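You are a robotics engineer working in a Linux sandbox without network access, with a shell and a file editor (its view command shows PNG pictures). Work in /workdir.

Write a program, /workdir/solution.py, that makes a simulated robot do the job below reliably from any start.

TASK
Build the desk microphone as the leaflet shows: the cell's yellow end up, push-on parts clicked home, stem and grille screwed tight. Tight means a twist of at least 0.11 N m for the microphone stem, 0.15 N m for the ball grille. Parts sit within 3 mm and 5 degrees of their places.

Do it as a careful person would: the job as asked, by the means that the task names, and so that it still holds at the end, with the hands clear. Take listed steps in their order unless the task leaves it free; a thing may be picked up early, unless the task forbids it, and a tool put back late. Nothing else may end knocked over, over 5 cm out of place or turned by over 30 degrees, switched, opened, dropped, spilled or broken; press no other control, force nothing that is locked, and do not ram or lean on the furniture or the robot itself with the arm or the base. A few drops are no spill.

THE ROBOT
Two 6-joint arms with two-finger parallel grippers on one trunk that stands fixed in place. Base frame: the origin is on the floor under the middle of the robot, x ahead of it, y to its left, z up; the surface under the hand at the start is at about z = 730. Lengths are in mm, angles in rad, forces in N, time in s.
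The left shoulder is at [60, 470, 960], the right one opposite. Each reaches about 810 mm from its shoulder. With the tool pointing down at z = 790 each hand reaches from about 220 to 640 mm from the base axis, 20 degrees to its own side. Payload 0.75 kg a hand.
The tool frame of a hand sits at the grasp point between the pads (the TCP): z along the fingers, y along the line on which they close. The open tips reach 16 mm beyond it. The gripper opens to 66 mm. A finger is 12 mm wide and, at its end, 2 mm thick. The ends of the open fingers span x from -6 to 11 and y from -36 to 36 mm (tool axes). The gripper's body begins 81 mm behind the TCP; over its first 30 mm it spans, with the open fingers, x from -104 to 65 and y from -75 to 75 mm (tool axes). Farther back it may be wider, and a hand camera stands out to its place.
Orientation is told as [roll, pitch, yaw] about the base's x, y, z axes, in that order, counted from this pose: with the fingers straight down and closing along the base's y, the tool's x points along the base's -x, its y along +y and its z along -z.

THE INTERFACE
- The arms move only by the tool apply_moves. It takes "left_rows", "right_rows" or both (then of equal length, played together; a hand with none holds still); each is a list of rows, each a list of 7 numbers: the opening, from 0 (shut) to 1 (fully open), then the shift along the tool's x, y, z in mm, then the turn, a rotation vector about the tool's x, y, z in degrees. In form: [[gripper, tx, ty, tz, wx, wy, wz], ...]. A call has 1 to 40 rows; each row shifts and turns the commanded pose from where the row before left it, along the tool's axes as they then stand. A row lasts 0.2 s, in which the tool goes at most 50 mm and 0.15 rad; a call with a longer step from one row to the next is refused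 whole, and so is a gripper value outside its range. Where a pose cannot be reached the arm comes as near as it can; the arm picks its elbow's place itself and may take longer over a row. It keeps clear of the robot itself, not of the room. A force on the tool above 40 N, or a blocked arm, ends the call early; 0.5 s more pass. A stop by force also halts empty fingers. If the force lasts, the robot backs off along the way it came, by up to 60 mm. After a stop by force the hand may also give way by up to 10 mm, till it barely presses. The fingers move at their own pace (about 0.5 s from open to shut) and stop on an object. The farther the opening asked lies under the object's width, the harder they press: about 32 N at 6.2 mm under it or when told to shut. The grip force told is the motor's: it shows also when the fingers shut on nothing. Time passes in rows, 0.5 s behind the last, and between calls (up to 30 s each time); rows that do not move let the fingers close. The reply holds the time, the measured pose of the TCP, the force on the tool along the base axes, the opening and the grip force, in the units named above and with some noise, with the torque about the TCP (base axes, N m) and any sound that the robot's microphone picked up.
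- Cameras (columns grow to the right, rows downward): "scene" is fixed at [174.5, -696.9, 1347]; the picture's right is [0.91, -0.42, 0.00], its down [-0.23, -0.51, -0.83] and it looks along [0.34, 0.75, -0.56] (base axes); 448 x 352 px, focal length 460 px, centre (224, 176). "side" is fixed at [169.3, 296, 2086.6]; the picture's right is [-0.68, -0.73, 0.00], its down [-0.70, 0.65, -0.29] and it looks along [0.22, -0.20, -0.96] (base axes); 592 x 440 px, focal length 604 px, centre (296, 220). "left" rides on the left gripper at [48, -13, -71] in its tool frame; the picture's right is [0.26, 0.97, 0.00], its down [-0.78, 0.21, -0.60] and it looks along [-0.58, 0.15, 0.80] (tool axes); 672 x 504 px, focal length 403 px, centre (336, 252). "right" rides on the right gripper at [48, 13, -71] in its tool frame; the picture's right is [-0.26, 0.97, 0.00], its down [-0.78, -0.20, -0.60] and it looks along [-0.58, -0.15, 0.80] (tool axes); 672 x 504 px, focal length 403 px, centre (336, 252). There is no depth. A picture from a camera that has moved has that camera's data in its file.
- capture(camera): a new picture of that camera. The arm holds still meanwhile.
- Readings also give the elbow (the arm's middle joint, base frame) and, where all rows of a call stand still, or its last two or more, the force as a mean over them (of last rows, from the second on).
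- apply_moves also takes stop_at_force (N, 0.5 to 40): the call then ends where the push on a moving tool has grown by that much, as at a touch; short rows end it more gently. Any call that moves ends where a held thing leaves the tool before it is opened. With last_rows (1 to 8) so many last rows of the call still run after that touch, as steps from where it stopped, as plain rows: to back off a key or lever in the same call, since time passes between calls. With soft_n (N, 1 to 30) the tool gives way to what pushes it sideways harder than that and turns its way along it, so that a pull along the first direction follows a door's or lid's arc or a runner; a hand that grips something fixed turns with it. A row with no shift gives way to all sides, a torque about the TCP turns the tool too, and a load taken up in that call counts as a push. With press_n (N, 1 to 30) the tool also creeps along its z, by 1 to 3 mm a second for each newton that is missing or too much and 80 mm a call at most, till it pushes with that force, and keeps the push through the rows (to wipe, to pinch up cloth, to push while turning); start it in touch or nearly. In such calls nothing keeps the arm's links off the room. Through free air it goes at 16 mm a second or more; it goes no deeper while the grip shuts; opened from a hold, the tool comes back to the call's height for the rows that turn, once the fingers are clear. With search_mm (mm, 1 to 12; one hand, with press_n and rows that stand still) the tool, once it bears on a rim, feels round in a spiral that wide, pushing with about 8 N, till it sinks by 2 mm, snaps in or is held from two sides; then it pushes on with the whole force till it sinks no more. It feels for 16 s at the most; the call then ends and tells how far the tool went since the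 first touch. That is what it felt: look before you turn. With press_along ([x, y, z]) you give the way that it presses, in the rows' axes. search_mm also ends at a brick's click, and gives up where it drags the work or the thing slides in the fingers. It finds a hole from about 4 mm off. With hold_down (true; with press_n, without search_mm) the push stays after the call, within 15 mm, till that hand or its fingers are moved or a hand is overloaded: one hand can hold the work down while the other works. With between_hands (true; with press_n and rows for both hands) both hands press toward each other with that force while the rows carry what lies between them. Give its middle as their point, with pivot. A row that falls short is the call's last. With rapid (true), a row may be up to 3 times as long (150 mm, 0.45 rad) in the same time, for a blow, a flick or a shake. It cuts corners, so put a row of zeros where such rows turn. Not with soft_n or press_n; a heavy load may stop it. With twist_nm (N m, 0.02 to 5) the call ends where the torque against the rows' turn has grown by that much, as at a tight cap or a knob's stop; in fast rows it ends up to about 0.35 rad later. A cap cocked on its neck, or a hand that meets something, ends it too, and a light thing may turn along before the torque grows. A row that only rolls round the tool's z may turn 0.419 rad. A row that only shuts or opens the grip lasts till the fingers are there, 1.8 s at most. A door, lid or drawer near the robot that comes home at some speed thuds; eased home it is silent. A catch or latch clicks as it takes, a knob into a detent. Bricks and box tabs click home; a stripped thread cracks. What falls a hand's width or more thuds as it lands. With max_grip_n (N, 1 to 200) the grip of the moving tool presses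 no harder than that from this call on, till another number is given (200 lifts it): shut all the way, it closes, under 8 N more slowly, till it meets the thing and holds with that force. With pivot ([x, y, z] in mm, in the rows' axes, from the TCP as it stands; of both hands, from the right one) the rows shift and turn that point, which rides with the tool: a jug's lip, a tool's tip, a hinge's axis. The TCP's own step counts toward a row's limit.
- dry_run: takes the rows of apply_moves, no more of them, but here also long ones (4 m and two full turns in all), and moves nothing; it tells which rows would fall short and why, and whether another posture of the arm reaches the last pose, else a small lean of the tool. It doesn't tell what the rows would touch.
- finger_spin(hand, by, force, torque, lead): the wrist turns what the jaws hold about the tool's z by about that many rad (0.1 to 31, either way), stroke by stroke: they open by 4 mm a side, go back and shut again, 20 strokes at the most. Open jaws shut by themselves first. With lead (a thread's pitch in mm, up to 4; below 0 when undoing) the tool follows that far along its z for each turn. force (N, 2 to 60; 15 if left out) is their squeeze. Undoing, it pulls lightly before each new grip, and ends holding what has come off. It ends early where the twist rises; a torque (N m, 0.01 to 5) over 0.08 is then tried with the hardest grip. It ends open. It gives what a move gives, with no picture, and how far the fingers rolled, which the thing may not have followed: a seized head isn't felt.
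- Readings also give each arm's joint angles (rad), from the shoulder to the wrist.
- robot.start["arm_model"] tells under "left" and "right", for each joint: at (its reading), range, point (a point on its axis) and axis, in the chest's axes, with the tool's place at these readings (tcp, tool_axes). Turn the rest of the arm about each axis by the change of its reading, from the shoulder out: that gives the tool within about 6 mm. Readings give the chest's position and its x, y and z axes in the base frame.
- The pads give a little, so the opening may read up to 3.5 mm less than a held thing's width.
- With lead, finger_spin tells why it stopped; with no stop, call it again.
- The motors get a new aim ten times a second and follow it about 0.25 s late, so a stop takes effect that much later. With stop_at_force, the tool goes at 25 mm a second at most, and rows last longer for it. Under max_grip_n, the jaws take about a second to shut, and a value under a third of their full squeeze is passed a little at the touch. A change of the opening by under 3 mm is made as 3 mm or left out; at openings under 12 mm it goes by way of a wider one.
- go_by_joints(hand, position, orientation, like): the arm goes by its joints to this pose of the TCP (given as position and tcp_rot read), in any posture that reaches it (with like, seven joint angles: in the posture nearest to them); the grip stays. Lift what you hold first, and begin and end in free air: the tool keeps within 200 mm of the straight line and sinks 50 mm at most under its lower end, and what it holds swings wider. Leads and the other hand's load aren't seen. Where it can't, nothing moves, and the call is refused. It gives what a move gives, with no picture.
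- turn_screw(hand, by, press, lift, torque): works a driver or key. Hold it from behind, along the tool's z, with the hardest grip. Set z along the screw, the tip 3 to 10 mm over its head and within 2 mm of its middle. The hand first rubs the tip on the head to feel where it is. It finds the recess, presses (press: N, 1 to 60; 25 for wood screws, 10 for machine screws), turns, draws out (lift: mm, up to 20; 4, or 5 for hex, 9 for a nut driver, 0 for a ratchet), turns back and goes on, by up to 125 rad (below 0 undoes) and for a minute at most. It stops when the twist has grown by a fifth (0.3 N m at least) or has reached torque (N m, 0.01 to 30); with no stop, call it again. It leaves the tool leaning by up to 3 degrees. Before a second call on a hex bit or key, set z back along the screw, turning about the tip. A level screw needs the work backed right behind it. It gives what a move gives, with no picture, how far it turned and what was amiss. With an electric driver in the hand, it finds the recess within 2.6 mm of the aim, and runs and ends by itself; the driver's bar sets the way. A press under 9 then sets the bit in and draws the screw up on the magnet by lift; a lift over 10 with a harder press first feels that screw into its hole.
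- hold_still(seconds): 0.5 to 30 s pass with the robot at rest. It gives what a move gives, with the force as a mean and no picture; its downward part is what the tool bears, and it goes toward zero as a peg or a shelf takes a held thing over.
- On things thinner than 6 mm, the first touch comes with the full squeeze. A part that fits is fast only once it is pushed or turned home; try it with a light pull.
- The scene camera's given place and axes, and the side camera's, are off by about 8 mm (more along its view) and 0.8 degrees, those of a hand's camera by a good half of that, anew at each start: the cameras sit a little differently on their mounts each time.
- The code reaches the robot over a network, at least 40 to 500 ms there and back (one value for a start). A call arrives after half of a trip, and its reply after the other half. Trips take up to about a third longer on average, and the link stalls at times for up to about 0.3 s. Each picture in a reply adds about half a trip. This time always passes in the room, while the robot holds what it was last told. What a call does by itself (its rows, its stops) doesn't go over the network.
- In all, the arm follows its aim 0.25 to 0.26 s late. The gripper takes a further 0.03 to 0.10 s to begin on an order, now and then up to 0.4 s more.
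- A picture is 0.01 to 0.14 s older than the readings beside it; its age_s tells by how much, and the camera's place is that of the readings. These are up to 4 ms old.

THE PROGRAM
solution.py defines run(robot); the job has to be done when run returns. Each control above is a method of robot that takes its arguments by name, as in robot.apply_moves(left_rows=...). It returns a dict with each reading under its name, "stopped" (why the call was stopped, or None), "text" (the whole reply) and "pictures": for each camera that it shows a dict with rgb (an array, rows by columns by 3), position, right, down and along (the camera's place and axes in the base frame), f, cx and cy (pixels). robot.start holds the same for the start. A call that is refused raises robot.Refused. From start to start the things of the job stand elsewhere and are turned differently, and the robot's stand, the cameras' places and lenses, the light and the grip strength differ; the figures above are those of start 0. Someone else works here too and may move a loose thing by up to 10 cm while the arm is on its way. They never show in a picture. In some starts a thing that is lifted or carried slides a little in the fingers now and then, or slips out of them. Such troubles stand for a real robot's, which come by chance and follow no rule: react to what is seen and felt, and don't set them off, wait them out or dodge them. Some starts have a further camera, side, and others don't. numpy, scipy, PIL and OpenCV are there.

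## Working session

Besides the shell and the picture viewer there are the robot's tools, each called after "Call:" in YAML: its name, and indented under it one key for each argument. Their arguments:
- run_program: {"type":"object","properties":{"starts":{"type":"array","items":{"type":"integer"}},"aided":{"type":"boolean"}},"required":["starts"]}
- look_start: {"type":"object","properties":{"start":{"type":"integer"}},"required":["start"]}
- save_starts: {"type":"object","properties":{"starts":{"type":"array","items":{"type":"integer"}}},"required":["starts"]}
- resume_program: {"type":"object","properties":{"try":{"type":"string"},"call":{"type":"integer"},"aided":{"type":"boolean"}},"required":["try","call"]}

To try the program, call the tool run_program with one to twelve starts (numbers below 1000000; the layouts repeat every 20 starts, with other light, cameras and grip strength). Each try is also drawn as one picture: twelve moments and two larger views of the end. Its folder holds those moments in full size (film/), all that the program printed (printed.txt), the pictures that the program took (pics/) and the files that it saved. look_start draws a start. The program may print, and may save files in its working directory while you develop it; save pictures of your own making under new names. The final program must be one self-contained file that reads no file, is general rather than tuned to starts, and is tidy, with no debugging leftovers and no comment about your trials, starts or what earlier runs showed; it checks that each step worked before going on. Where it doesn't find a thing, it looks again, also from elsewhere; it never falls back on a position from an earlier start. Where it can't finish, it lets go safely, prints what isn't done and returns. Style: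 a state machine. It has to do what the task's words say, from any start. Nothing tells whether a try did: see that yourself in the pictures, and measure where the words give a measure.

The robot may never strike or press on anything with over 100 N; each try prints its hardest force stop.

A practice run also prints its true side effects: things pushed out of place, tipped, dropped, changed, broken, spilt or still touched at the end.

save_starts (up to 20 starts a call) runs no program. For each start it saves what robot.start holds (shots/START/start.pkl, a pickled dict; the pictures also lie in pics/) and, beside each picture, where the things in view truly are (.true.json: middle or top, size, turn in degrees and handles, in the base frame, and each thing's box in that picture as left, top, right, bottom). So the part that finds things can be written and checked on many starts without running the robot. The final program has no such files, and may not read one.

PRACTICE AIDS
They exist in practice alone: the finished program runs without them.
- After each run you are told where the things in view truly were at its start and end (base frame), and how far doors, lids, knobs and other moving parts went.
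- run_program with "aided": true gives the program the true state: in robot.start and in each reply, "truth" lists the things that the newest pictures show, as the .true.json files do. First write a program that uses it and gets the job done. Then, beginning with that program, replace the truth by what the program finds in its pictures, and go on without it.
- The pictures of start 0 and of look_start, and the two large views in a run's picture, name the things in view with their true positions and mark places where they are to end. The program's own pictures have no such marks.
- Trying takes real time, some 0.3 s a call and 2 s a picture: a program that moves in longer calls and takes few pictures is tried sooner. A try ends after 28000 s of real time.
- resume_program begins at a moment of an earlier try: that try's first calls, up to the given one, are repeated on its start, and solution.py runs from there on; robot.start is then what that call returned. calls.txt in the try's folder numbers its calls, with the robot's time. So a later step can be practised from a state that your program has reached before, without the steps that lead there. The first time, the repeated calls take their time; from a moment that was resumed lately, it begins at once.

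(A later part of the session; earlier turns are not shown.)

```bash
cd /workdir; mkdir -p v; python3 -c "
import cv2, numpy, scipy, PIL; print(cv2.__version__, numpy.__version__, scipy.__version__, PIL.__version__)
import importlib
for m in ['torch','sklearn','matplotlib','numba','skimage','jax','mujoco']:
    try: importlib.import_module(m); print(m,'yes')
    except Exception as e: print(m,'no')
"; which gcc g++ cc clang; python3 - <<'E'
import json,glob,pickle
for s in range(20):
    T={}
    for f in glob.glob(f'shots/{s}/pics/*.true.json'):
        for t in json.load(open(f))['things']: T[t['name']]=t
    st=pickle.load(open(f'shots/{s}/start.pkl','rb'))
    print('==',s, list(st['pictures']), st['left_position'], st['right_position'], st['chest position'], st['pictures']['scene']['position'], st['pictures']['left']['f'], st['pictures']['right']['f'])
    for n in sorted(T):
        t=T[n]; print('   ',n.ljust(24),t['centre'],t['size'],t['yaw'],t['tilt'],t['foot_top_z'], {k:v for k,v in t.items() if k not in ('name','centre','size','yaw','tilt','foot_top_z','box')} or '')
E
```

```text
4.12.0 2.3.5 1.16.1 12.3.0
torch no
sklearn no
matplotlib no
numba no
skimage no
jax no
mujoco yes
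== 0 ['scene', 'right', 'left', 'side'] [378.0, 176.2, 999.0] [328.0, -128.3, 1002.0] [0.1, 0.1, 960.1] [ 174.5 -696.9 1347. ] 402.8 402.8
    ball grille              [572.0, -218.0, 768.0] [49.0, 49.0, 56.0] -110.0 0 [740.0, 795.0] 
    channel colour ring      [367.0, -157.0, 745.0] [35.0, 35.0, 10.0] 122.0 0 [740.0, 750.0] 
    gain wheel knob          [432.0, 282.0, 748.0] [22.0, 22.0, 17.0] -44.0 0 [740.0, 757.0] 
    microphone barrel        [356.0, 130.0, 756.0] [32.0, 32.0, 87.0] 9.0 90 [740.0, 772.0] 
    microphone base          [473.0, 50.0, 758.0] [140.0, 140.0, 36.0] -90.0 0 [740.0, 776.0] 
    microphone capsule       [393.0, -57.0, 753.0] [24.0, 24.0, 27.0] 159.0 0 [740.0, 767.0] 
    microphone cell          [504.0, -329.0, 765.0] [14.0, 14.0, 50.0] 100.0 0 [740.0, 790.0] 
    microphone leaflet       [692.0, 50.0, 873.0] [420.0, 193.0, 265.0] -90.0 0 [740.0, 1005.0] 
    microphone stem          [364.0, 361.0, 750.0] [21.0, 21.0, 72.0] 39.0 90 [740.0, 761.0] 
    microphone work board    [528.0, 50.0, 750.0] [760.0, 530.0, 40.0] -90.0 0 [730.0, 770.0] 
    talk button cap          [339.0, 24.0, 748.0] [22.0, 22.0, 16.0] -111.0 0 [740.0, 756.0] 
== 1 ['scene', 'right', 'left', 'side'] [266.0, 116.1, 1070.2] [331.0, -122.0, 1023.2] [0.0, 0.1, 960.0] [ 530.3  497.  1514.5] 402.8 402.8
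    ball grille              [315.0, -235.0, 768.0] [49.0, 49.0, 56.0] -74.0 0 [740.0, 795.0] 
    channel colour ring      [339.0, -434.0, 745.0] [35.0, 35.0, 10.0] 14.0 0 [740.0, 750.0] 
    gain wheel knob          [424.0, 266.0, 748.0] [22.0, 22.0, 17.0] -56.0 0 [740.0, 757.0] 
    microphone barrel        [303.0, 257.0, 756.0] [32.0, 32.0, 87.0] -4.0 90 [740.0, 772.0] 
    microphone base          [423.0, -100.0, 758.0] [140.0, 140.0, 36.0] -90.0 0 [740.0, 776.0] 
    microphone capsule       [293.0, -88.0, 753.0] [24.0, 24.0, 27.0] 137.0 0 [740.0, 767.0] 
    microphone cell          [501.0, -209.0, 765.0] [14.0, 14.0, 50.0] -35.0 0 [740.0, 790.0] 
    microphone leaflet       [642.0, -100.0, 873.0] [420.0, 193.0, 265.0] -90.0 0 [740.0, 1005.0] 
    microphone stem          [535.0, 208.0, 750.0] [21.0, 21.0, 72.0] -117.0 90 [740.0, 761.0] 
    microphone work board    [478.0, -100.0, 750.0] [760.0, 530.0, 40.0] -90.0 0 [730.0, 770.0] 
    talk button cap          [378.0, 150.0, 748.0] [22.0, 22.0, 16.0] 151.0 0 [740.0, 756.0] 
== 2 ['scene', 'right', 'left', 'side'] [375.1, 184.4, 997.0] [315.9, -159.1, 1038.3] [0.1, -0.1, 960.0] [-189.4  491.9 1459.8] 402.8 402.8
    ball grille              [543.0, -322.0, 768.0] [49.0, 49.0, 56.0] 130.0 0 [740.0, 795.0] 
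    channel colour ring      [319.0, -293.0, 745.0] [35.0, 35.0, 10.0] -103.0 0 [740.0, 750.0] 
    gain wheel knob          [525.0, 195.0, 748.0] [22.0, 22.0, 17.0] 148.0 0 [740.0, 757.0] 
    microphone barrel        [400.0, 250.0, 756.0] [32.0, 32.0, 87.0] -81.0 90 [740.0, 772.0] 
    microphone base          [423.0, -50.0, 758.0] [140.0, 140.0, 36.0] -90.0 0 [740.0, 776.0] 
    microphone capsule       [464.0, -160.0, 753.0] [24.0, 24.0, 27.0] -147.0 0 [740.0, 767.0] 
    microphone cell          [324.0, -19.0, 765.0] [14.0, 14.0, 50.0] -107.0 0 [740.0, 790.0] 
    microphone leaflet       [642.0, -50.0, 873.0] [420.0, 193.0, 265.0] -90.0 0 [740.0, 1005.0] 
    microphone stem          [305.0, 279.0, 750.0] [21.0, 21.0, 72.0] -114.0 90 [740.0, 761.0] 
    microphone work board    [478.0, -50.0, 750.0] [760.0, 530.0, 40.0] -90.0 0 [730.0, 770.0] 
    talk button cap          [409.0, 322.0, 748.0] [22.0, 22.0, 16.0] 71.0 0 [740.0, 756.0] 
== 3 ['scene', 'right', 'left', 'side'] [323.7, 142.6, 1007.1] [375.0, -182.5, 999.0] [0.0, 0.2, 959.9] [-167.4  526.2 1375.6] 402.8 402.8
    ball grille              [556.0, -270.0, 768.0] [49.0, 49.0, 56.0] 96.0 0 [740.0, 795.0] 
    channel colour ring      [468.0, -262.0, 745.0] [35.0, 35.0, 10.0] 94.0 0 [740.0, 750.0] 
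    gain wheel knob          [487.0, 57.0, 748.0] [22.0, 22.0, 17.0] -53.0 0 [740.0, 757.0] 
    microphone barrel        [442.0, 128.0, 756.0] [32.0, 32.0, 87.0] 8.0 90 [740.0, 772.0] 
    microphone base          [473.0, -50.0, 758.0] [140.0, 140.0, 36.0] -90.0 0 [740.0, 776.0] 
    microphone capsule       [510.0, -390.0, 753.0] [24.0, 24.0, 27.0] -26.0 0 [740.0, 767.0] 
    microphone cell          [360.0, -150.0, 765.0] [14.0, 14.0, 50.0] 176.0 0 [740.0, 790.0] 
    microphone leaflet       [692.0, -50.0, 873.0] [420.0, 193.0, 265.0] -90.0 0 [740.0, 1005.0] 
    microphone stem          [353.0, 307.0, 750.0] [21.0, 21.0, 72.0] -121.0 90 [740.0, 761.0] 
    microphone work board    [528.0, -50.0, 750.0] [760.0, 530.0, 40.0] -90.0 0 [730.0, 770.0] 
    talk button cap          [364.0, -74.0, 748.0] [22.0, 22.0, 16.0] 66.0 0 [740.0, 756.0] 
== 4 ['scene', 'right', 'left', 'side'] [279.3, 77.3, 1053.7] [378.8, -174.6, 979.0] [-0.0, -0.0, 960.0] [ 862.1  356.4 1462.2] 402.8 402.8
    ball grille              [431.0, -449.0, 768.0] [49.0, 49.0, 56.0] -85.0 0 [740.0, 795.0] 
    channel colour ring      [387.0, -350.0, 745.0] [35.0, 35.0, 10.0] 45.0 0 [740.0, 750.0] 
    gain wheel knob          [451.0, 276.0, 748.0] [22.0, 22.0, 17.0] 14.0 0 [740.0, 757.0] 
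    microphone barrel        [321.0, 233.0, 756.0] [32.0, 32.0, 87.0] 45.0 90 [740.0, 772.0] 
    microphone base          [423.0, -100.0, 758.0] [140.0, 140.0, 36.0] -90.0 0 [740.0, 776.0] 
    microphone capsule       [291.0, -384.0, 753.0] [24.0, 24.0, 27.0] 120.0 0 [740.0, 767.0] 
    microphone cell          [467.0, 22.0, 765.0] [14.0, 14.0, 50.0] -75.0 0 [740.0, 790.0] 
    microphone leaflet       [642.0, -100.0, 873.0] [420.0, 193.0, 265.0] -90.0 0 [740.0, 1005.0] 
    microphone stem          [420.0, 82.0, 750.0] [21.0, 21.0, 72.0] 119.0 90 [740.0, 761.0] 
    microphone work board    [478.0, -100.0, 750.0] [760.0, 530.0, 40.0] -90.0 0 [730.0, 770.0] 
    talk button cap          [457.0, 225.0, 748.0] [22.0, 22.0, 16.0] 69.0 0 [740.0, 756.0] 
== 5 ['scene', 'right', 'left', 'side'] [328.3, 132.5, 1015.7] [276.0, -83.8, 1060.9] [-0.1, 0.0, 960.0] [ 680.9  375.  1606.5] 402.8 402.8
    ball grille              [466.0, -317.0, 768.0] [49.0, 49.0, 56.0] -21.0 0 [740.0, 795.0] 
    channel colour ring      [496.0, -143.0, 745.0] [35.0, 35.0, 10.0] -10.0 0 [740.0, 750.0] 
    gain wheel knob          [401.0, 316.0, 748.0] [22.0, 22.0, 17.0] 76.0 0 [740.0, 757.0] 
    microphone barrel        [321.0, 139.0, 756.0] [32.0, 32.0, 87.0] -126.0 90 [740.0, 772.0] 
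    microphone base          [423.0, 0.0, 758.0] [140.0, 140.0, 36.0] -90.0 0 [740.0, 776.0] 
    microphone capsule       [416.0, -125.0, 753.0] [24.0, 24.0, 27.0] -9.0 0 [740.0, 767.0] 
    microphone cell          [315.0, -240.0, 765.0] [14.0, 14.0, 50.0] 123.0 0 [740.0, 790.0] 
    microphone leaflet       [642.0, 0.0, 873.0] [420.0, 193.0, 265.0] -90.0 0 [740.0, 1005.0] 
    microphone stem          [352.0, 328.0, 750.0] [21.0, 21.0, 72.0] 140.0 90 [740.0, 761.0] 
    microphone work board    [478.0, 0.0, 750.0] [760.0, 530.0, 40.0] -90.0 0 [730.0, 770.0] 
    talk button cap          [350.0, -128.0, 748.0] [22.0, 22.0, 16.0] -48.0 0 [740.0, 756.0] 
== 6 ['scene', 'right', 'left', 'side'] [396.9, 253.4, 977.5] [278.5, -74.7, 1049.6] [0.1, -0.1, 960.2] [ 825.9  566.1 1502.3] 402.8 402.8
    ball grille              [531.0, -271.0, 768.0] [49.0, 49.0, 56.0] 171.0 0 [740.0, 795.0] 
    channel colour ring      [382.0, -187.0, 745.0] [35.0, 35.0, 10.0] 142.0 0 [740.0, 750.0] 
    gain wheel knob          [457.0, 441.0, 748.0] [22.0, 22.0, 17.0] 125.0 0 [740.0, 757.0] 
    microphone barrel        [517.0, 257.0, 756.0] [32.0, 32.0, 87.0] -11.0 90 [740.0, 772.0] 
    microphone base          [473.0, 100.0, 758.0] [140.0, 140.0, 36.0] -90.0 0 [740.0, 776.0] 
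    microphone capsule       [554.0, -118.0, 753.0] [24.0, 24.0, 27.0] -32.0 0 [740.0, 767.0] 
    microphone cell          [458.0, -102.0, 765.0] [14.0, 14.0, 50.0] 99.0 0 [740.0, 790.0] 
    microphone leaflet       [692.0, 100.0, 873.0] [420.0, 193.0, 265.0] -90.0 0 [740.0, 1005.0] 
    microphone stem          [441.0, 348.0, 750.0] [21.0, 21.0, 72.0] -59.0 90 [740.0, 761.0] 
    microphone work board    [528.0, 100.0, 750.0] [760.0, 530.0, 40.0] -90.0 0 [730.0, 770.0] 
    talk button cap          [564.0, 356.0, 748.0] [22.0, 22.0, 16.0] -31.0 0 [740.0, 756.0] 
== 7 ['scene', 'right', 'left', 'side'] [336.1, 296.4, 1023.2] [286.6, -23.7, 1047.2] [-0.1, 0.0, 960.2] [ 786.5  800.2 1805.1] 402.8 402.8
    ball grille              [297.0, -23.0, 768.0] [49.0, 49.0, 56.0] -120.0 0 [740.0, 795.0] 
    channel colour ring      [443.0, -199.0, 745.0] [35.0, 35.0, 10.0] 25.0 0 [740.0, 750.0] 
    gain wheel knob          [414.0, 202.0, 748.0] [22.0, 22.0, 17.0] -179.0 0 [740.0, 757.0] 
    microphone barrel        [278.0, 253.0, 756.0] [32.0, 32.0, 87.0] -166.0 90 [734.0, 778.0] 
    microphone base          [373.0, 100.0, 758.0] [140.0, 140.0, 36.0] -90.0 0 [740.0, 776.0] 
    microphone capsule       [282.0, -139.0, 753.0] [24.0, 24.0, 27.0] -119.0 0 [740.0, 767.0] 
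    microphone cell          [273.0, -244.0, 765.0] [14.0, 14.0, 50.0] -122.0 0 [740.0, 790.0] 
    microphone leaflet       [592.0, 100.0, 873.0] [420.0, 193.0, 265.0] -90.0 0 [740.0, 1005.0] 
    microphone stem          [318.0, 461.0, 750.0] [21.0, 21.0, 72.0] -161.0 90 [737.0, 763.0] 
    microphone work board    [428.0, 100.0, 750.0] [760.0, 530.0, 40.0] -90.0 0 [730.0, 770.0] 
    talk button cap          [380.0, 450.0, 748.0] [22.0, 22.0, 16.0] 30.0 0 [740.0, 756.0] 
== 8 ['scene', 'right', 'left', 'side'] [365.7, 202.0, 1000.6] [276.2, -84.4, 1072.6] [-0.0, -0.0, 959.9] [ 717.4  654.9 1487. ] 402.8 402.8
    ball grille              [505.0, -196.0, 768.0] [49.0, 49.0, 56.0] 141.0 0 [740.0, 795.0] 
    channel colour ring      [307.0, -46.0, 745.0] [35.0, 35.0, 10.0] 21.0 0 [740.0, 750.0] 
    gain wheel knob          [374.0, 242.0, 748.0] [22.0, 22.0, 17.0] 15.0 0 [740.0, 757.0] 
    microphone barrel        [469.0, 441.0, 756.0] [32.0, 32.0, 87.0] -153.0 90 [740.0, 772.0] 
    microphone base          [423.0, 100.0, 758.0] [140.0, 140.0, 36.0] -90.0 0 [740.0, 776.0] 
    microphone capsule       [486.0, -269.0, 753.0] [24.0, 24.0, 27.0] 73.0 0 [740.0, 767.0] 
    microphone cell          [422.0, -274.0, 765.0] [14.0, 14.0, 50.0] -163.0 0 [740.0, 790.0] 
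    microphone leaflet       [642.0, 100.0, 873.0] [420.0, 193.0, 265.0] -90.0 0 [740.0, 1005.0] 
    microphone stem          [302.0, 349.0, 750.0] [21.0, 21.0, 72.0] 125.0 90 [740.0, 761.0] 
    microphone work board    [478.0, 100.0, 750.0] [760.0, 530.0, 40.0] -90.0 0 [730.0, 770.0] 
    talk button cap          [316.0, 81.0, 748.0] [22.0, 22.0, 16.0] 116.0 0 [740.0, 756.0] 
== 9 ['scene', 'right', 'left', 'side'] [286.7, 41.6, 1054.9] [411.5, -302.0, 1017.6] [-0.1, -0.0, 960.0] [ 150.1  708.  1335.5] 402.8 402.8
    ball grille              [554.0, -313.0, 768.0] [49.0, 49.0, 56.0] -136.0 0 [740.0, 795.0] 
    channel colour ring      [428.0, -196.0, 745.0] [35.0, 35.0, 10.0] 57.0 0 [740.0, 750.0] 
    gain wheel knob          [549.0, 72.0, 748.0] [22.0, 22.0, 17.0] -37.0 0 [740.0, 757.0] 
    microphone barrel        [374.0, 290.0, 756.0] [32.0, 32.0, 87.0] 49.0 90 [740.0, 772.0] 
    microphone base          [473.0, -50.0, 758.0] [140.0, 140.0, 36.0] -90.0 0 [740.0, 776.0] 
    microphone capsule       [488.0, 50.0, 753.0] [24.0, 24.0, 27.0] 174.0 0 [740.0, 767.0] 
    microphone cell          [374.0, -396.0, 765.0] [14.0, 14.0, 50.0] 154.0 0 [740.0, 790.0] 
    microphone leaflet       [692.0, -50.0, 873.0] [420.0, 193.0, 265.0] -90.0 0 [740.0, 1005.0] 
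    microphone stem          [486.0, 113.0, 750.0] [21.0, 21.0, 72.0] -166.0 90 [740.0, 761.0] 
    microphone work board    [528.0, -50.0, 750.0] [760.0, 530.0, 40.0] -90.0 0 [730.0, 770.0] 
    talk button cap          [414.0, 215.0, 748.0] [22.0, 22.0, 16.0] 132.0 0 [740.0, 756.0] 
== 10 ['scene', 'right', 'left', 'side'] [360.1, 287.7, 1051.6] [344.0, -72.0, 982.1] [0.0, 0.1, 960.1] [ 695.7 -297.8 1592. ] 402.8 402.8
    ball grille              [351.0, -242.0, 768.0] [49.0, 49.0, 56.0] -13.0 0 [740.0, 795.0] 
    channel colour ring      [514.0, -197.0, 745.0] [35.0, 35.0, 10.0] 98.0 0 [740.0, 750.0] 
    gain wheel knob          [508.0, 201.0, 748.0] [22.0, 22.0, 17.0] -97.0 0 [740.0, 757.0] 
    microphone barrel        [427.0, 472.0, 756.0] [32.0, 32.0, 87.0] 171.0 90 [740.0, 772.0] 
    microphone base          [423.0, 100.0, 758.0] [140.0, 140.0, 36.0] -90.0 0 [740.0, 776.0] 
    microphone capsule       [392.0, -59.0, 753.0] [24.0, 24.0, 27.0] -141.0 0 [740.0, 767.0] 
    microphone cell          [291.0, -49.0, 765.0] [14.0, 14.0, 50.0] -151.0 0 [740.0, 790.0] 
    microphone leaflet       [642.0, 100.0, 873.0] [420.0, 193.0, 265.0] -90.0 0 [740.0, 1005.0] 
    microphone stem          [525.0, 347.0, 750.0] [21.0, 21.0, 72.0] 126.0 90 [740.0, 761.0] 
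    microphone work board    [478.0, 100.0, 750.0] [760.0, 530.0, 40.0] -90.0 0 [730.0, 770.0] 
    talk button cap          [388.0, 398.0, 748.0] [22.0, 22.0, 16.0] 66.0 0 [740.0, 756.0] 
== 11 ['scene', 'right', 'left', 'side'] [266.8, 112.3, 1079.2] [320.8, -148.3, 1051.2] [-0.0, -0.1, 960.0] [ 573.3 -460.5 1625.2] 402.8 402.8
    ball grille              [306.0, -217.0, 768.0] [49.0, 49.0, 56.0] -7.0 0 [740.0, 795.0] 
    channel colour ring      [497.0, -271.0, 745.0] [35.0, 35.0, 10.0] 168.0 0 [740.0, 750.0] 
    gain wheel knob          [333.0, 108.0, 748.0] [22.0, 22.0, 17.0] -64.0 0 [740.0, 757.0] 
    microphone barrel        [412.0, 305.0, 756.0] [32.0, 32.0, 87.0] 50.0 90 [740.0, 772.0] 
    microphone base          [423.0, 0.0, 758.0] [140.0, 140.0, 36.0] -90.0 0 [740.0, 776.0] 
    microphone capsule       [518.0, -322.0, 753.0] [24.0, 24.0, 27.0] -51.0 0 [740.0, 767.0] 
    microphone cell          [466.0, -96.0, 765.0] [14.0, 14.0, 50.0] 103.0 0 [740.0, 790.0] 
    microphone leaflet       [642.0, 0.0, 873.0] [420.0, 193.0, 265.0] -90.0 0 [740.0, 1005.0] 
    microphone stem          [379.0, 137.0, 750.0] [21.0, 21.0, 72.0] 169.0 90 [740.0, 761.0] 
    microphone work board    [478.0, 0.0, 750.0] [760.0, 530.0, 40.0] -90.0 0 [730.0, 770.0] 
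    talk button cap          [298.0, 245.0, 748.0] [22.0, 22.0, 16.0] 142.0 0 [740.0, 756.0] 
== 12 ['scene', 'right', 'left', 'side'] [337.9, 102.6, 987.8] [322.3, -143.6, 994.2] [-0.1, -0.1, 960.0] [ 861.  -527.2 1432.8] 402.8 402.8
    ball grille              [552.0, -191.0, 768.0] [49.0, 49.0, 56.0] 124.0 0 [740.0, 795.0] 
    channel colour ring      [562.0, -311.0, 745.0] [35.0, 35.0, 10.0] -43.0 0 [740.0, 750.0] 
    gain wheel knob          [418.0, -5.0, 748.0] [22.0, 22.0, 17.0] -123.0 0 [740.0, 757.0] 
    microphone barrel        [521.0, 152.0, 756.0] [32.0, 32.0, 87.0] -161.0 90 [740.0, 772.0] 
    microphone base          [523.0, 0.0, 758.0] [140.0, 140.0, 36.0] -90.0 0 [740.0, 776.0] 
    microphone capsule       [390.0, -319.0, 753.0] [24.0, 24.0, 27.0] 180.0 0 [740.0, 767.0] 
    microphone cell          [485.0, -333.0, 765.0] [14.0, 14.0, 50.0] -21.0 0 [740.0, 790.0] 
    microphone leaflet       [742.0, 0.0, 873.0] [420.0, 193.0, 265.0] -90.0 0 [740.0, 1005.0] 
    microphone stem          [560.0, 368.0, 750.0] [21.0, 21.0, 72.0] -7.0 90 [740.0, 761.0] 
    microphone work board    [578.0, 0.0, 750.0] [760.0, 530.0, 40.0] -90.0 0 [730.0, 770.0] 
    talk button cap          [436.0, 127.0, 748.0] [22.0, 22.0, 16.0] -21.0 0 [740.0, 756.0] 
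== 13 ['scene', 'right', 'left', 'side'] [320.0, 150.6, 1023.1] [331.2, -120.6, 981.6] [0.0, 0.0, 960.1] [ 642.3  525.2 1487.2] 402.8 402.8
    ball grille              [421.0, -216.0, 768.0] [49.0, 49.0, 56.0] -36.0 0 [740.0, 795.0] 
    channel colour ring      [360.0, -306.0, 745.0] [35.0, 35.0, 10.0] -105.0 0 [740.0, 750.0] 
    gain wheel knob          [449.0, 193.0, 748.0] [22.0, 22.0, 17.0] -168.0 0 [740.0, 757.0] 
    microphone barrel        [514.0, 198.0, 756.0] [32.0, 32.0, 87.0] 2.0 90 [734.0, 778.0] 
    microphone base          [423.0, -50.0, 758.0] [140.0, 140.0, 36.0] -90.0 0 [740.0, 776.0] 
    microphone capsule       [290.0, -332.0, 753.0] [24.0, 24.0, 27.0] 92.0 0 [740.0, 767.0] 
    microphone cell          [349.0, -148.0, 765.0] [14.0, 14.0, 50.0] -153.0 0 [740.0, 790.0] 
    microphone leaflet       [642.0, -50.0, 873.0] [420.0, 193.0, 265.0] -90.0 0 [740.0, 1005.0] 
    microphone stem          [415.0, 326.0, 750.0] [21.0, 21.0, 72.0] -127.0 90 [737.0, 763.0] 
    microphone work board    [478.0, -50.0, 750.0] [760.0, 530.0, 40.0] -90.0 0 [730.0, 770.0] 
    talk button cap          [292.0, 54.0, 748.0] [22.0, 22.0, 16.0] 39.0 0 [740.0, 756.0] 
== 14 ['scene', 'right', 'left', 'side'] [337.2, 106.1, 1033.7] [341.1, -242.1, 1058.8] [-0.1, -0.1, 960.0] [ 842.  -395.1 1556.6] 402.8 402.8
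    ball grille              [537.0, -313.0, 768.0] [49.0, 49.0, 56.0] 97.0 0 [740.0, 795.0] 
    channel colour ring      [325.0, -312.0, 745.0] [35.0, 35.0, 10.0] -117.0 0 [740.0, 750.0] 
    gain wheel knob          [453.0, 54.0, 748.0] [22.0, 22.0, 17.0] -38.0 0 [740.0, 757.0] 
    microphone barrel        [438.0, 312.0, 756.0] [32.0, 32.0, 87.0] 52.0 90 [740.0, 772.0] 
    microphone base          [423.0, -50.0, 758.0] [140.0, 140.0, 36.0] -90.0 0 [740.0, 776.0] 
    microphone capsule       [486.0, -399.0, 753.0] [24.0, 24.0, 27.0] -9.0 0 [740.0, 767.0] 
    microphone cell          [391.0, -169.0, 765.0] [14.0, 14.0, 50.0] 46.0 0 [740.0, 790.0] 
    microphone leaflet       [642.0, -50.0, 873.0] [420.0, 193.0, 265.0] -90.0 0 [740.0, 1005.0] 
    microphone stem          [399.0, 149.0, 750.0] [21.0, 21.0, 72.0] -162.0 90 [740.0, 761.0] 
    microphone work board    [478.0, -50.0, 750.0] [760.0, 530.0, 40.0] -90.0 0 [730.0, 770.0] 
    talk button cap          [490.0, 109.0, 748.0] [22.0, 22.0, 16.0] -164.0 0 [740.0, 756.0] 
== 15 ['scene', 'right', 'left', 'side'] [346.6, 234.2, 1081.9] [346.8, -56.8, 984.6] [0.0, 0.1, 960.2] [ 825.7 -425.5 1444.7] 402.8 402.8
    ball grille              [310.0, 47.0, 768.0] [49.0, 49.0, 56.0] -165.0 0 [740.0, 795.0] 
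    channel colour ring      [496.0, -256.0, 745.0] [35.0, 35.0, 10.0] 39.0 0 [740.0, 750.0] 
    gain wheel knob          [363.0, 224.0, 748.0] [22.0, 22.0, 17.0] 18.0 0 [740.0, 757.0] 
    microphone barrel        [521.0, 384.0, 756.0] [32.0, 32.0, 87.0] 38.0 90 [740.0, 772.0] 
    microphone base          [423.0, 100.0, 758.0] [140.0, 140.0, 36.0] -90.0 0 [740.0, 776.0] 
    microphone capsule       [385.0, -216.0, 753.0] [24.0, 24.0, 27.0] -46.0 0 [740.0, 767.0] 
    microphone cell          [391.0, -63.0, 765.0] [14.0, 14.0, 50.0] -9.0 0 [740.0, 790.0] 
    microphone leaflet       [642.0, 100.0, 873.0] [420.0, 193.0, 265.0] -90.0 0 [740.0, 1005.0] 
    microphone stem          [411.0, 252.0, 750.0] [21.0, 21.0, 72.0] 177.0 90 [740.0, 761.0] 
    microphone work board    [478.0, 100.0, 750.0] [760.0, 530.0, 40.0] -90.0 0 [730.0, 770.0] 
    talk button cap          [469.0, 198.0, 748.0] [22.0, 22.0, 16.0] -93.0 0 [740.0, 756.0] 
== 16 ['scene', 'right', 'left', 'side'] [349.6, 229.9, 990.8] [388.7, -149.5, 977.6] [0.0, -0.1, 960.1] [ 790.9  -63.8 1593.7] 402.8 402.8
    ball grille              [417.0, -125.0, 768.0] [49.0, 49.0, 56.0] 59.0 0 [740.0, 795.0] 
    channel colour ring      [307.0, -265.0, 745.0] [35.0, 35.0, 10.0] -109.0 0 [740.0, 750.0] 
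    gain wheel knob          [340.0, 234.0, 748.0] [22.0, 22.0, 17.0] 97.0 0 [740.0, 757.0] 
    microphone barrel        [398.0, 209.0, 756.0] [32.0, 32.0, 87.0] -138.0 90 [740.0, 772.0] 
    microphone base          [423.0, 0.0, 758.0] [140.0, 140.0, 36.0] -90.0 0 [740.0, 776.0] 
    microphone capsule       [348.0, -131.0, 753.0] [24.0, 24.0, 27.0] 49.0 0 [740.0, 767.0] 
    microphone cell          [412.0, -210.0, 765.0] [14.0, 14.0, 50.0] 104.0 0 [740.0, 790.0] 
    microphone leaflet       [642.0, 0.0, 873.0] [420.0, 193.0, 265.0] -90.0 0 [740.0, 1005.0] 
    microphone stem          [419.0, 370.0, 750.0] [21.0, 21.0, 72.0] 62.0 90 [740.0, 761.0] 
    microphone work board    [478.0, 0.0, 750.0] [760.0, 530.0, 40.0] -90.0 0 [730.0, 770.0] 
    talk button cap          [320.0, 369.0, 748.0] [22.0, 22.0, 16.0] -23.0 0 [740.0, 756.0] 
== 17 ['scene', 'right', 'left', 'side'] [320.8, 150.2, 1012.7] [317.0, -156.3, 1073.1] [-0.0, -0.0, 960.0] [ 865.8 -330.1 1552.1] 402.8 402.8
    ball grille              [375.0, -224.0, 768.0] [49.0, 49.0, 56.0] -100.0 0 [740.0, 795.0] 
    channel colour ring      [501.0, -388.0, 745.0] [35.0, 35.0, 10.0] -66.0 0 [740.0, 750.0] 
    gain wheel knob          [526.0, 166.0, 748.0] [22.0, 22.0, 17.0] -60.0 0 [740.0, 757.0] 
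    microphone barrel        [413.0, 169.0, 756.0] [32.0, 32.0, 87.0] -43.0 90 [740.0, 772.0] 
    microphone base          [423.0, -100.0, 758.0] [140.0, 140.0, 36.0] -90.0 0 [740.0, 776.0] 
    microphone capsule       [299.0, -39.0, 753.0] [24.0, 24.0, 27.0] -105.0 0 [740.0, 767.0] 
    microphone cell          [335.0, 12.0, 765.0] [14.0, 14.0, 50.0] 163.0 0 [740.0, 790.0] 
    microphone leaflet       [642.0, -100.0, 873.0] [420.0, 193.0, 265.0] -90.0 0 [740.0, 1005.0] 
    microphone stem          [447.0, 238.0, 750.0] [21.0, 21.0, 72.0] 39.0 90 [740.0, 761.0] 
    microphone work board    [478.0, -100.0, 750.0] [760.0, 530.0, 40.0] -90.0 0 [730.0, 770.0] 
    talk button cap          [317.0, -81.0, 748.0] [22.0, 22.0, 16.0] 135.0 0 [740.0, 756.0] 
== 18 ['scene', 'right', 'left', 'side'] [304.2, 181.2, 1066.1] [274.3, -88.5, 1076.5] [-0.1, -0.0, 960.1] [  17.4  740.  1340.5] 402.8 402.8
    ball grille              [373.0, -174.0, 768.0] [49.0, 49.0, 56.0] -101.0 0 [740.0, 795.0] 
    channel colour ring      [483.0, -188.0, 745.0] [35.0, 35.0, 10.0] -72.0 0 [740.0, 750.0] 
    gain wheel knob          [344.0, 238.0, 748.0] [22.0, 22.0, 17.0] 5.0 0 [740.0, 757.0] 
    microphone barrel        [296.0, 318.0, 756.0] [32.0, 32.0, 87.0] -127.0 90 [740.0, 772.0] 
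    microphone base          [373.0, 100.0, 758.0] [140.0, 140.0, 36.0] -90.0 0 [740.0, 776.0] 
    microphone capsule       [346.0, -68.0, 753.0] [24.0, 24.0, 27.0] 178.0 0 [740.0, 767.0] 
    microphone cell          [361.0, -104.0, 765.0] [14.0, 14.0, 50.0] -111.0 0 [740.0, 790.0] 
    microphone leaflet       [592.0, 100.0, 873.0] [420.0, 193.0, 265.0] -90.0 0 [740.0, 1005.0] 
    microphone stem          [464.0, 298.0, 750.0] [21.0, 21.0, 72.0] -66.0 90 [740.0, 761.0] 
    microphone work board    [428.0, 100.0, 750.0] [760.0, 530.0, 40.0] -90.0 0 [730.0, 770.0] 
    talk button cap          [419.0, 227.0, 748.0] [22.0, 22.0, 16.0] -32.0 0 [740.0, 756.0] 
== 19 ['scene', 'right', 'left', 'side'] [354.5, 220.9, 1033.3] [335.6, -106.8, 999.4] [0.0, -0.0, 960.0] [ 803.8 -920.5 1602.7] 402.8 402.8
    ball grille              [505.0, -243.0, 768.0] [49.0, 49.0, 56.0] -85.0 0 [740.0, 795.0] 
    channel colour ring      [422.0, -234.0, 745.0] [35.0, 35.0, 10.0] 149.0 0 [740.0, 750.0] 
    gain wheel knob          [375.0, 342.0, 741.0] [22.0, 22.0, 17.0] 2.0 90 [727.0, 754.0] 
    microphone barrel        [430.0, 262.0, 756.0] [32.0, 32.0, 87.0] 39.0 90 [740.0, 772.0] 
    microphone base          [423.0, -50.0, 758.0] [140.0, 140.0, 36.0] -90.0 0 [740.0, 776.0] 
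    microphone capsule       [405.0, -404.0, 753.0] [24.0, 24.0, 27.0] 150.0 0 [740.0, 767.0] 
    microphone cell          [351.0, 60.0, 765.0] [14.0, 14.0, 50.0] 163.0 0 [740.0, 790.0] 
    microphone leaflet       [642.0, -50.0, 873.0] [420.0, 193.0, 265.0] -90.0 0 [740.0, 1005.0] 
    microphone stem          [508.0, 216.0, 750.0] [21.0, 21.0, 72.0] 91.0 90 [740.0, 761.0] 
    microphone work board    [478.0, -50.0, 750.0] [760.0, 530.0, 40.0] -90.0 0 [730.0, 770.0] 
    talk button cap          [450.0, 184.0, 748.0] [22.0, 22.0, 16.0] -153.0 0 [740.0, 756.0] which: no gcc in (/usr/local/sbin:/usr/local/bin:/usr/sbin:/usr/bin:/sbin:/bin)
which: no g++ in (/usr/local/sbin:/usr/local/bin:/usr/sbin:/usr/bin:/sbin:/bin)
which: no cc in (/usr/local/sbin:/usr/local/bin:/usr/sbin:/usr/bin:/sbin:/bin)
which: no clang in (/usr/local/sbin:/usr/local/bin:/usr/sbin:/usr/bin:/sbin:/bin)
```

```bash
cd /workdir; python3 - <<'E'
import cv2, numpy as np
for cam in ['scene']:
  for k in range(2):
    ims=[cv2.imread(f'shots/{s}/pics/000_{cam}.png') for s in range(k*10,k*10+10)]
    ims=[cv2.resize(i,(448,352)) for i in ims]+[np.zeros((352,448,3),np.uint8)]*2
    cv2.imwrite(f'v/{cam}{k}.png',np.vstack([np.hstack(ims[r*4:r*4+4]) for r in range(3)]))
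E
```

```text
(no output)
```

View /workdir/v/scene0.png

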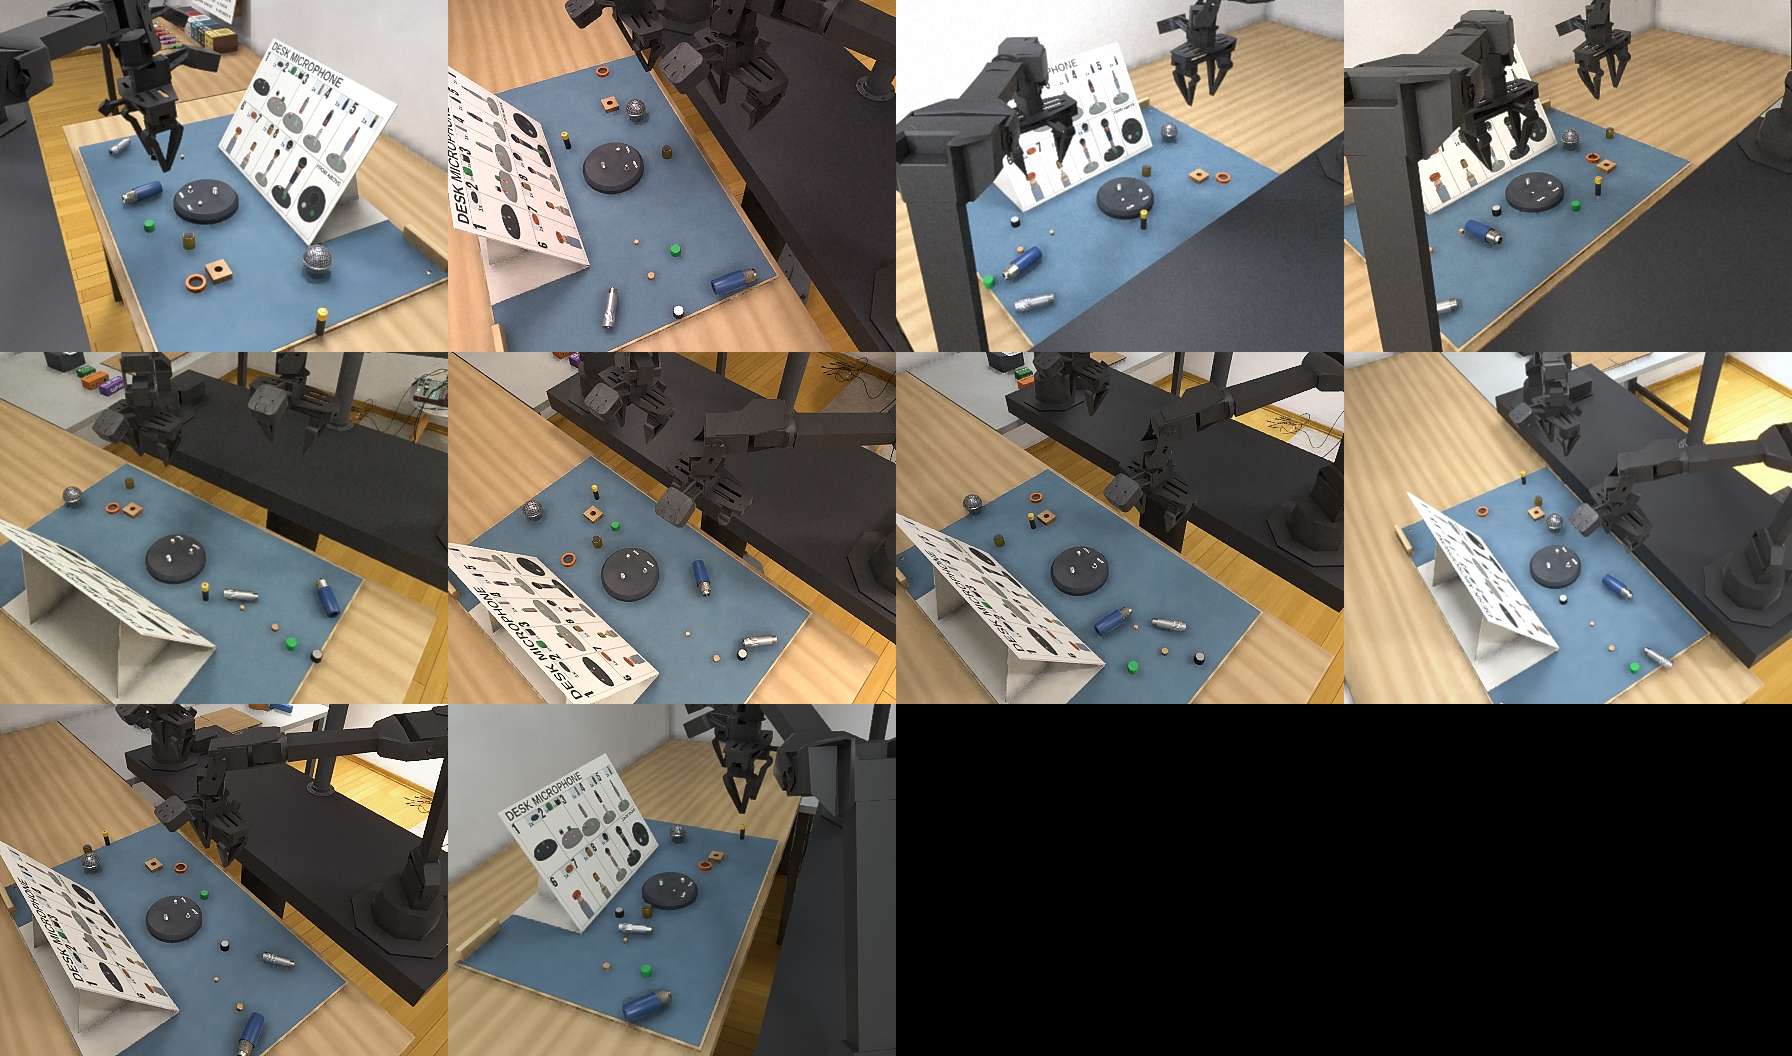

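View /workdir/v/scene1.png

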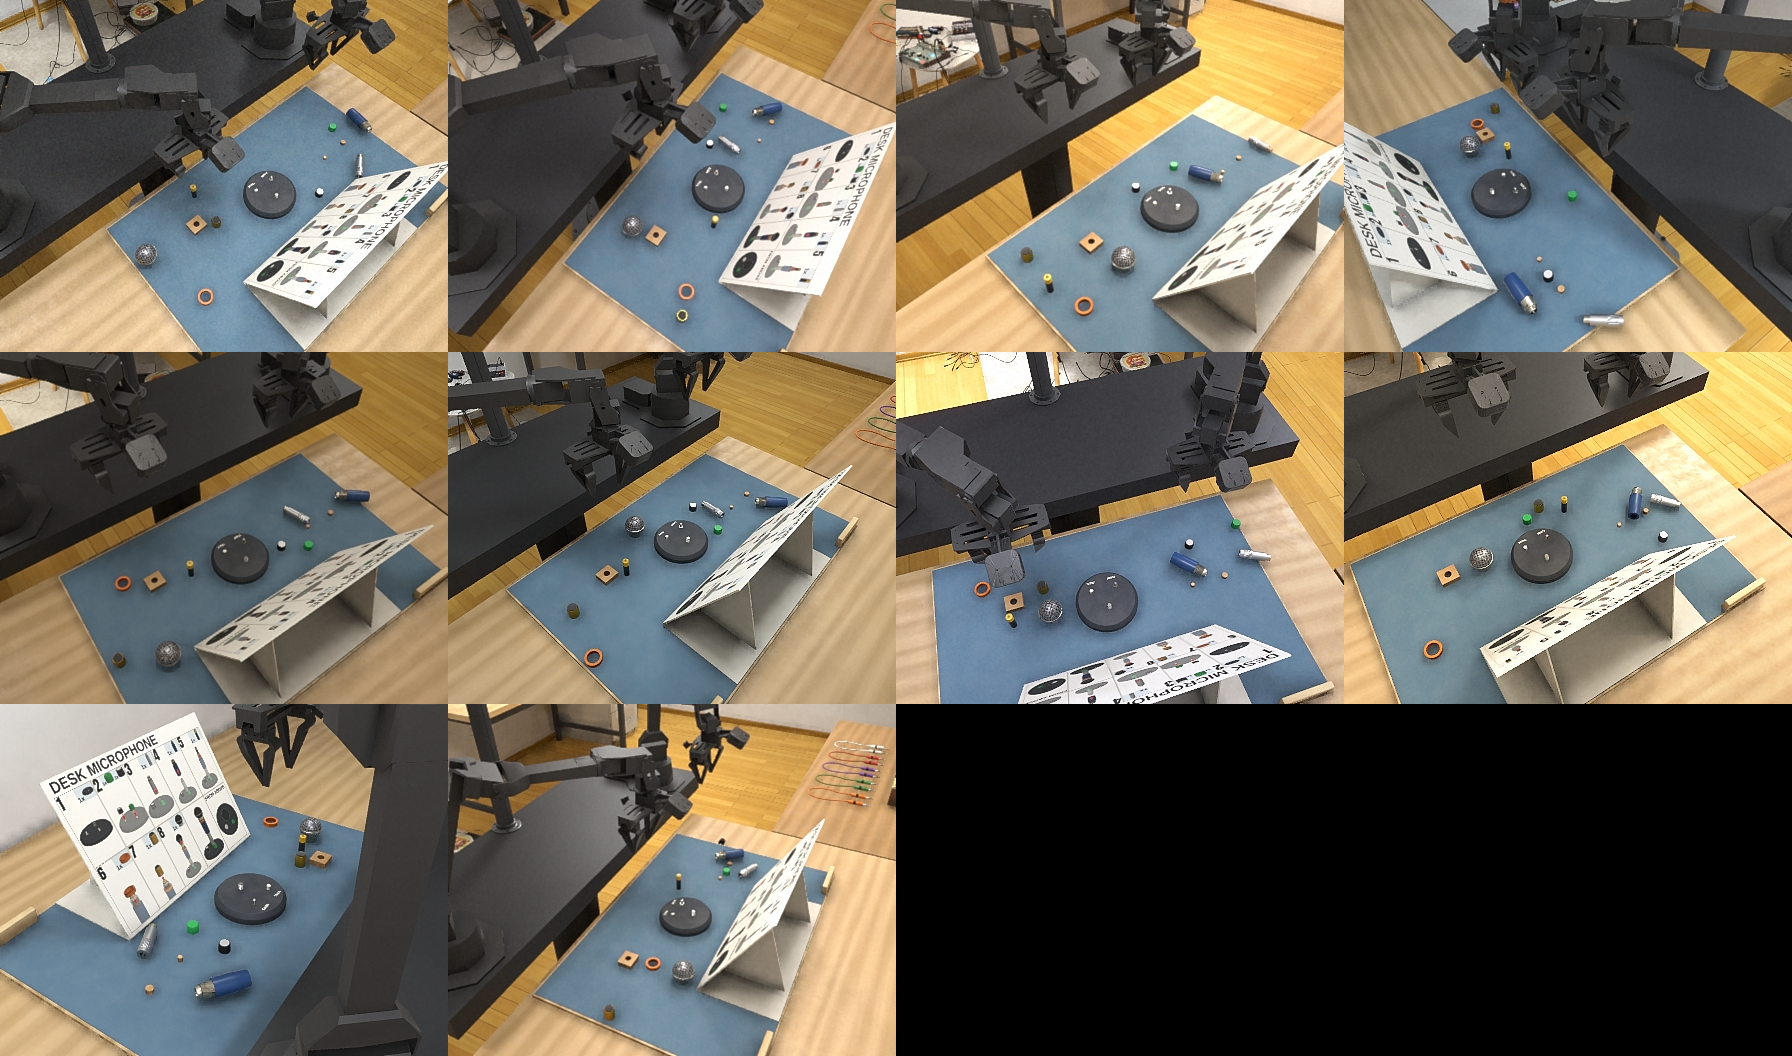

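```bash
cd /workdir; mkdir -p dev; cat > dev/lib0.py <<'E'
import numpy as np, cv2, pickle, time
from scipy.spatial.transform import Rotation as Rot
R0=np.diag([-1.,1.,-1.])
def rpy2R(a): return Rot.from_euler('xyz',a).as_matrix()@R0
def R2rpy(R): return Rot.from_matrix(R@R0).as_euler('xyz')
def rv(R): return Rot.from_matrix(R).as_rotvec()
def mat(v): return Rot.from_rotvec(v).as_matrix()
def D(r=0,p=0,y=0): return rpy2R(np.radians([r,p,y]))
class Arm:
    def __init__(s,robot,side,st):
        s.r=robot; s.side=side; s.st=st; s.g=1.0
        s.cp,s.cR=s.p.copy(),s.R.copy()
    @property
    def last(s): return s.st['last']
    @property
    def p(s): return np.array(s.last[s.side+'_position'])
    @property
    def R(s): return rpy2R(s.last[s.side+'_tcp_rot'])
    def rows(s,p,R,step=40,ang=0.13,g=None):
        if g is not None: s.g=g
        w=rv(s.cR.T@R); d=np.array(p)-s.cp
        n=max(1,int(np.ceil(max(np.linalg.norm(d)/step,np.linalg.norm(w)/ang))))
        out=[]; Rk=s.cR
        for k in range(n):
            out.append([s.g]+list(Rk.T@(d/n))+list(np.degrees(w/n)))
            Rk=Rk@mat(w/n)
        s.cp,s.cR=np.array(p,float),R
        return [[float(x) for x in r] for r in out]
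    def call(s,rows,**k):
        o=s.r.apply_moves(**{s.side+'_rows':rows},**k); s.st['last']=o
        return o
    def go(s,p,R,g=None,step=40,**k):
        o=s.call(s.rows(p,R,g=g,step=step),**k)
        print(s.side,'t',o['clock'],'cmd',np.round(s.cp,1),'err',np.round(s.p-s.cp,1),np.round(np.degrees(rv(s.R@s.cR.T)),1),'F',o[s.side+'_ft_force'],'w',o[s.side+'_width'],o['stopped'],list(o['pictures']))
        return o
    def cap(s,cam=None):
        o=s.r.capture(camera=cam or s.side); s.st['last']=o
        return o
E
cat dev/lib0.py - > solution.py <<'E'
def run(robot):
    st={'last':robot.start}
    L=Arm(robot,'left',st); R=Arm(robot,'right',st)
    import os,sys
    print(os.getcwd(),os.listdir('.'),sys.version,os.cpu_count())
    o=R.go([380,-250,1050],D(0,0,0)); print(o['text']); print(o.keys())
    for y in (170,50,-70):
        for (x,z) in ((480,930),(540,1030)):
            L.go([x,y+15,z],D(0,-35,0)); o=L.cap()
    print(o['text'])
    L.go([364,361,830],D(0,0,0)); L.cap()
    L.go([356,160,830],D(0,0,0)); L.cap()
    L.go([473,50,830],D(0,0,0)); L.cap()
    L.go([432,282,800],D(0,0,0)); L.cap()
    L.go([400,282,950],D(0,0,0))
    R.go([339,24,830],D(0,0,0)); R.cap()
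    R.go([393,-57,800],D(0,0,0)); R.cap()
    R.go([367,-157,800],D(0,0,0)); R.cap()
    R.go([572,-218,830],D(0,0,0)); R.cap()
    R.go([504,-329,830],D(0,0,0)); R.cap()
E
```

```text
(no output)
```

Call:
run_program:
  starts: [0]
  aided: true

```text
start 0: the program ran to its end; ended at 33 s after 32 calls; force stops 0; side effects: none; picture: runs/002_start0/film.png
truly, at the start (base frame, mm): microphone cell middle [504.0, -329.0, 765.0], turned 100.0 degrees; channel colour ring middle [367.0, -157.0, 745.0], turned 122.0 degrees; gain wheel knob middle [432.0, 282.0, 748.0], turned -44.0 degrees; talk button cap middle [339.0, 24.0, 748.0], turned -111.0 degrees; microphone stem middle [364.0, 361.0, 750.0], turned 39.0 degrees; microphone barrel middle [356.0, 130.0, 756.0], turned 9.0 degrees; ball grille middle [572.0, -218.0, 768.0], turned -110.0 degrees; microphone capsule middle [393.0, -57.0, 753.0], turned 159.0 degrees; microphone base middle [473.0, 50.0, 758.0], turned -90.0 degrees; microphone work board middle [528.0, 50.0, 750.0], turned -90.0 degrees; microphone leaflet middle [692.0, 50.0, 873.0], turned -90.0 degrees
truly, at the end (base frame, mm): microphone cell middle [504.0, -329.0, 765.0], turned 100.0 degrees; channel colour ring middle [367.0, -157.0, 745.0], turned 122.0 degrees; gain wheel knob middle [432.0, 282.0, 748.0], turned -44.0 degrees; talk button cap middle [339.0, 24.0, 748.0], turned -111.0 degrees; microphone stem middle [347.0, 380.0, 751.0], turned 131.0 degrees; microphone barrel middle [370.0, 97.0, 755.0], turned -127.0 degrees; ball grille middle [572.0, -218.0, 768.0], turned -110.0 degrees; microphone capsule middle [393.0, -57.0, 753.0], turned 159.0 degrees; microphone base middle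 [488.0, 37.0, 758.0], turned -88.0 degrees; microphone work board middle [528.0, 50.0, 750.0], turned -90.0 degrees; microphone leaflet middle [692.0, 50.0, 873.0], turned -90.0 degrees
ist_torque: [0.02, -0.07, -0.07]
right_width: 65.9
right_grasp_force: 0.1
right_joint angles: [0.604, 0.11, 0.0, 1.48, 0.003, 1.559, 0.606]
right_elbow: [136.1, -417.8, 1252.0]
right joints allow a turn about the tool's z of: [2.443, -3.665]
chest position: [0.1, 0.1, 960.1]
chest axes: [[1.0, 0.0, 0.0], [0.0, 1.0, 0.0], [0.0, 0.0, 1.0]]
dict_keys(['stopped', 'text', 'clock', 'left_position', 'left_tcp_rot', 'left_ft_force', 'left_wrist_torque', 'left_width', 'left_grasp_force', 'left_joint angles', 'left_elbow', 'right_position', 'right_tcp_rot', 'right_ft_force', 'right_wrist_torque', 'right_width', 'right_grasp_force', 'right_joint angles', 'right_elbow', "right joints allow a turn about the tool's z of", 'chest position', 'chest axes', 'truth', 'pictures'])
left t 3.1 cmd [480. 185. 930.] err [-0.4 -0.8  5.8] [-0.4  0.2  0.2] F [1.3, -0.7, 1.6] w 65.9 None []
left t 4.7 cmd [ 540.  185. 1030.] err [-2.7  0.5 -0.7] [0.1 0.4 0.1] F [-5.8, 3.5, -1.6] w 65.9 None []
left t 6.7 cmd [480.  65. 930.] err [-3.4  1.8  0.6] [ 0.2  0.5 -0.2] F [-4.6, 5.8, -0.2] w 65.9 None []
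left t 8.2 cmd [ 540.   65. 1030.] err [-1.3  0.5 -2.4] [0.2 0.3 0. ] F [-7.5, 7.7, -2.2] w 65.9 None []
left t 10.0 cmd [480. -55. 930.] err [21.4 46.8 38.8] [ 0.4  0.4 -0.3] F [-2.2, 3.6, 0.1] w 65.9 None []
left t 11.1 cmd [ 540.  -55. 1030.] err [-38.5  46.8 -61.2] [ 0.3  0.4 -0.4] F [-2.8, 4.0, 0.2] w 65.9 None []
taken
left t 15.1 cmd [364. 361. 830.] err [-32.5  45.9 -56.2] [-0.7 -0.9 -0. ] F [1.3, 0.2, 1.4] w 65.9 None []
left t 17.2 cmd [356. 160. 830.] err [-37.7  50.3 -59. ] [-0.2 -0.2 -0.1] F [-2.1, 4.0, 2.1] w 65.9 None []
left t 19.1 cmd [473.  50. 830.] err [-44.7  53.9 -59.9] [ 1.2  1.  -0.4] F [-12.0, 10.4, 4.7] w 65.1 None []
left t 21.2 cmd [432. 282. 800.] err [-26.8  17.4 -42.9] [-2.5 -3.1 -1.8] F [3.0, -12.2, 18.0] w 64.0 None []
left t 23.0 cmd [400. 282. 950.] err [-40.3  50.4 -67.2] [-0.   0.9  0.1] F [0.1, 0.3, -2.8] w 65.9 None []
right t 25.5 cmd [339.  24. 830.] err [-1.4 -0.9  1.1] [-0.5 -0.   0.4] F [-4.3, -8.1, 0.6] w 65.9 None []
right t 27.2 cmd [393. -57. 800.] err [ -2.1  -0.5 -10.1] [-1.   0.6 -0.4] F [5.7, 6.9, -3.3] w 65.9 None []
right t 28.7 cmd [ 367. -157.  800.] err [-0.9  1.  -6.5] [-0.5  0.5 -0.2] F [3.5, 4.9, -2.2] w 65.9 None []
right t 30.9 cmd [ 572. -218.  830.] err [-2.4  2.   1. ] [ 0.3  0.4 -0.4] F [-9.0, -3.7, 0.3] w 65.9 None []
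right t 32.6 cmd [ 504. -329.  830.] err [ 0.9  2.3 -9.5] [ 0.2  1.1 -0.2] F [5.4, 1.1, -1.7] w 65.9 None []
```

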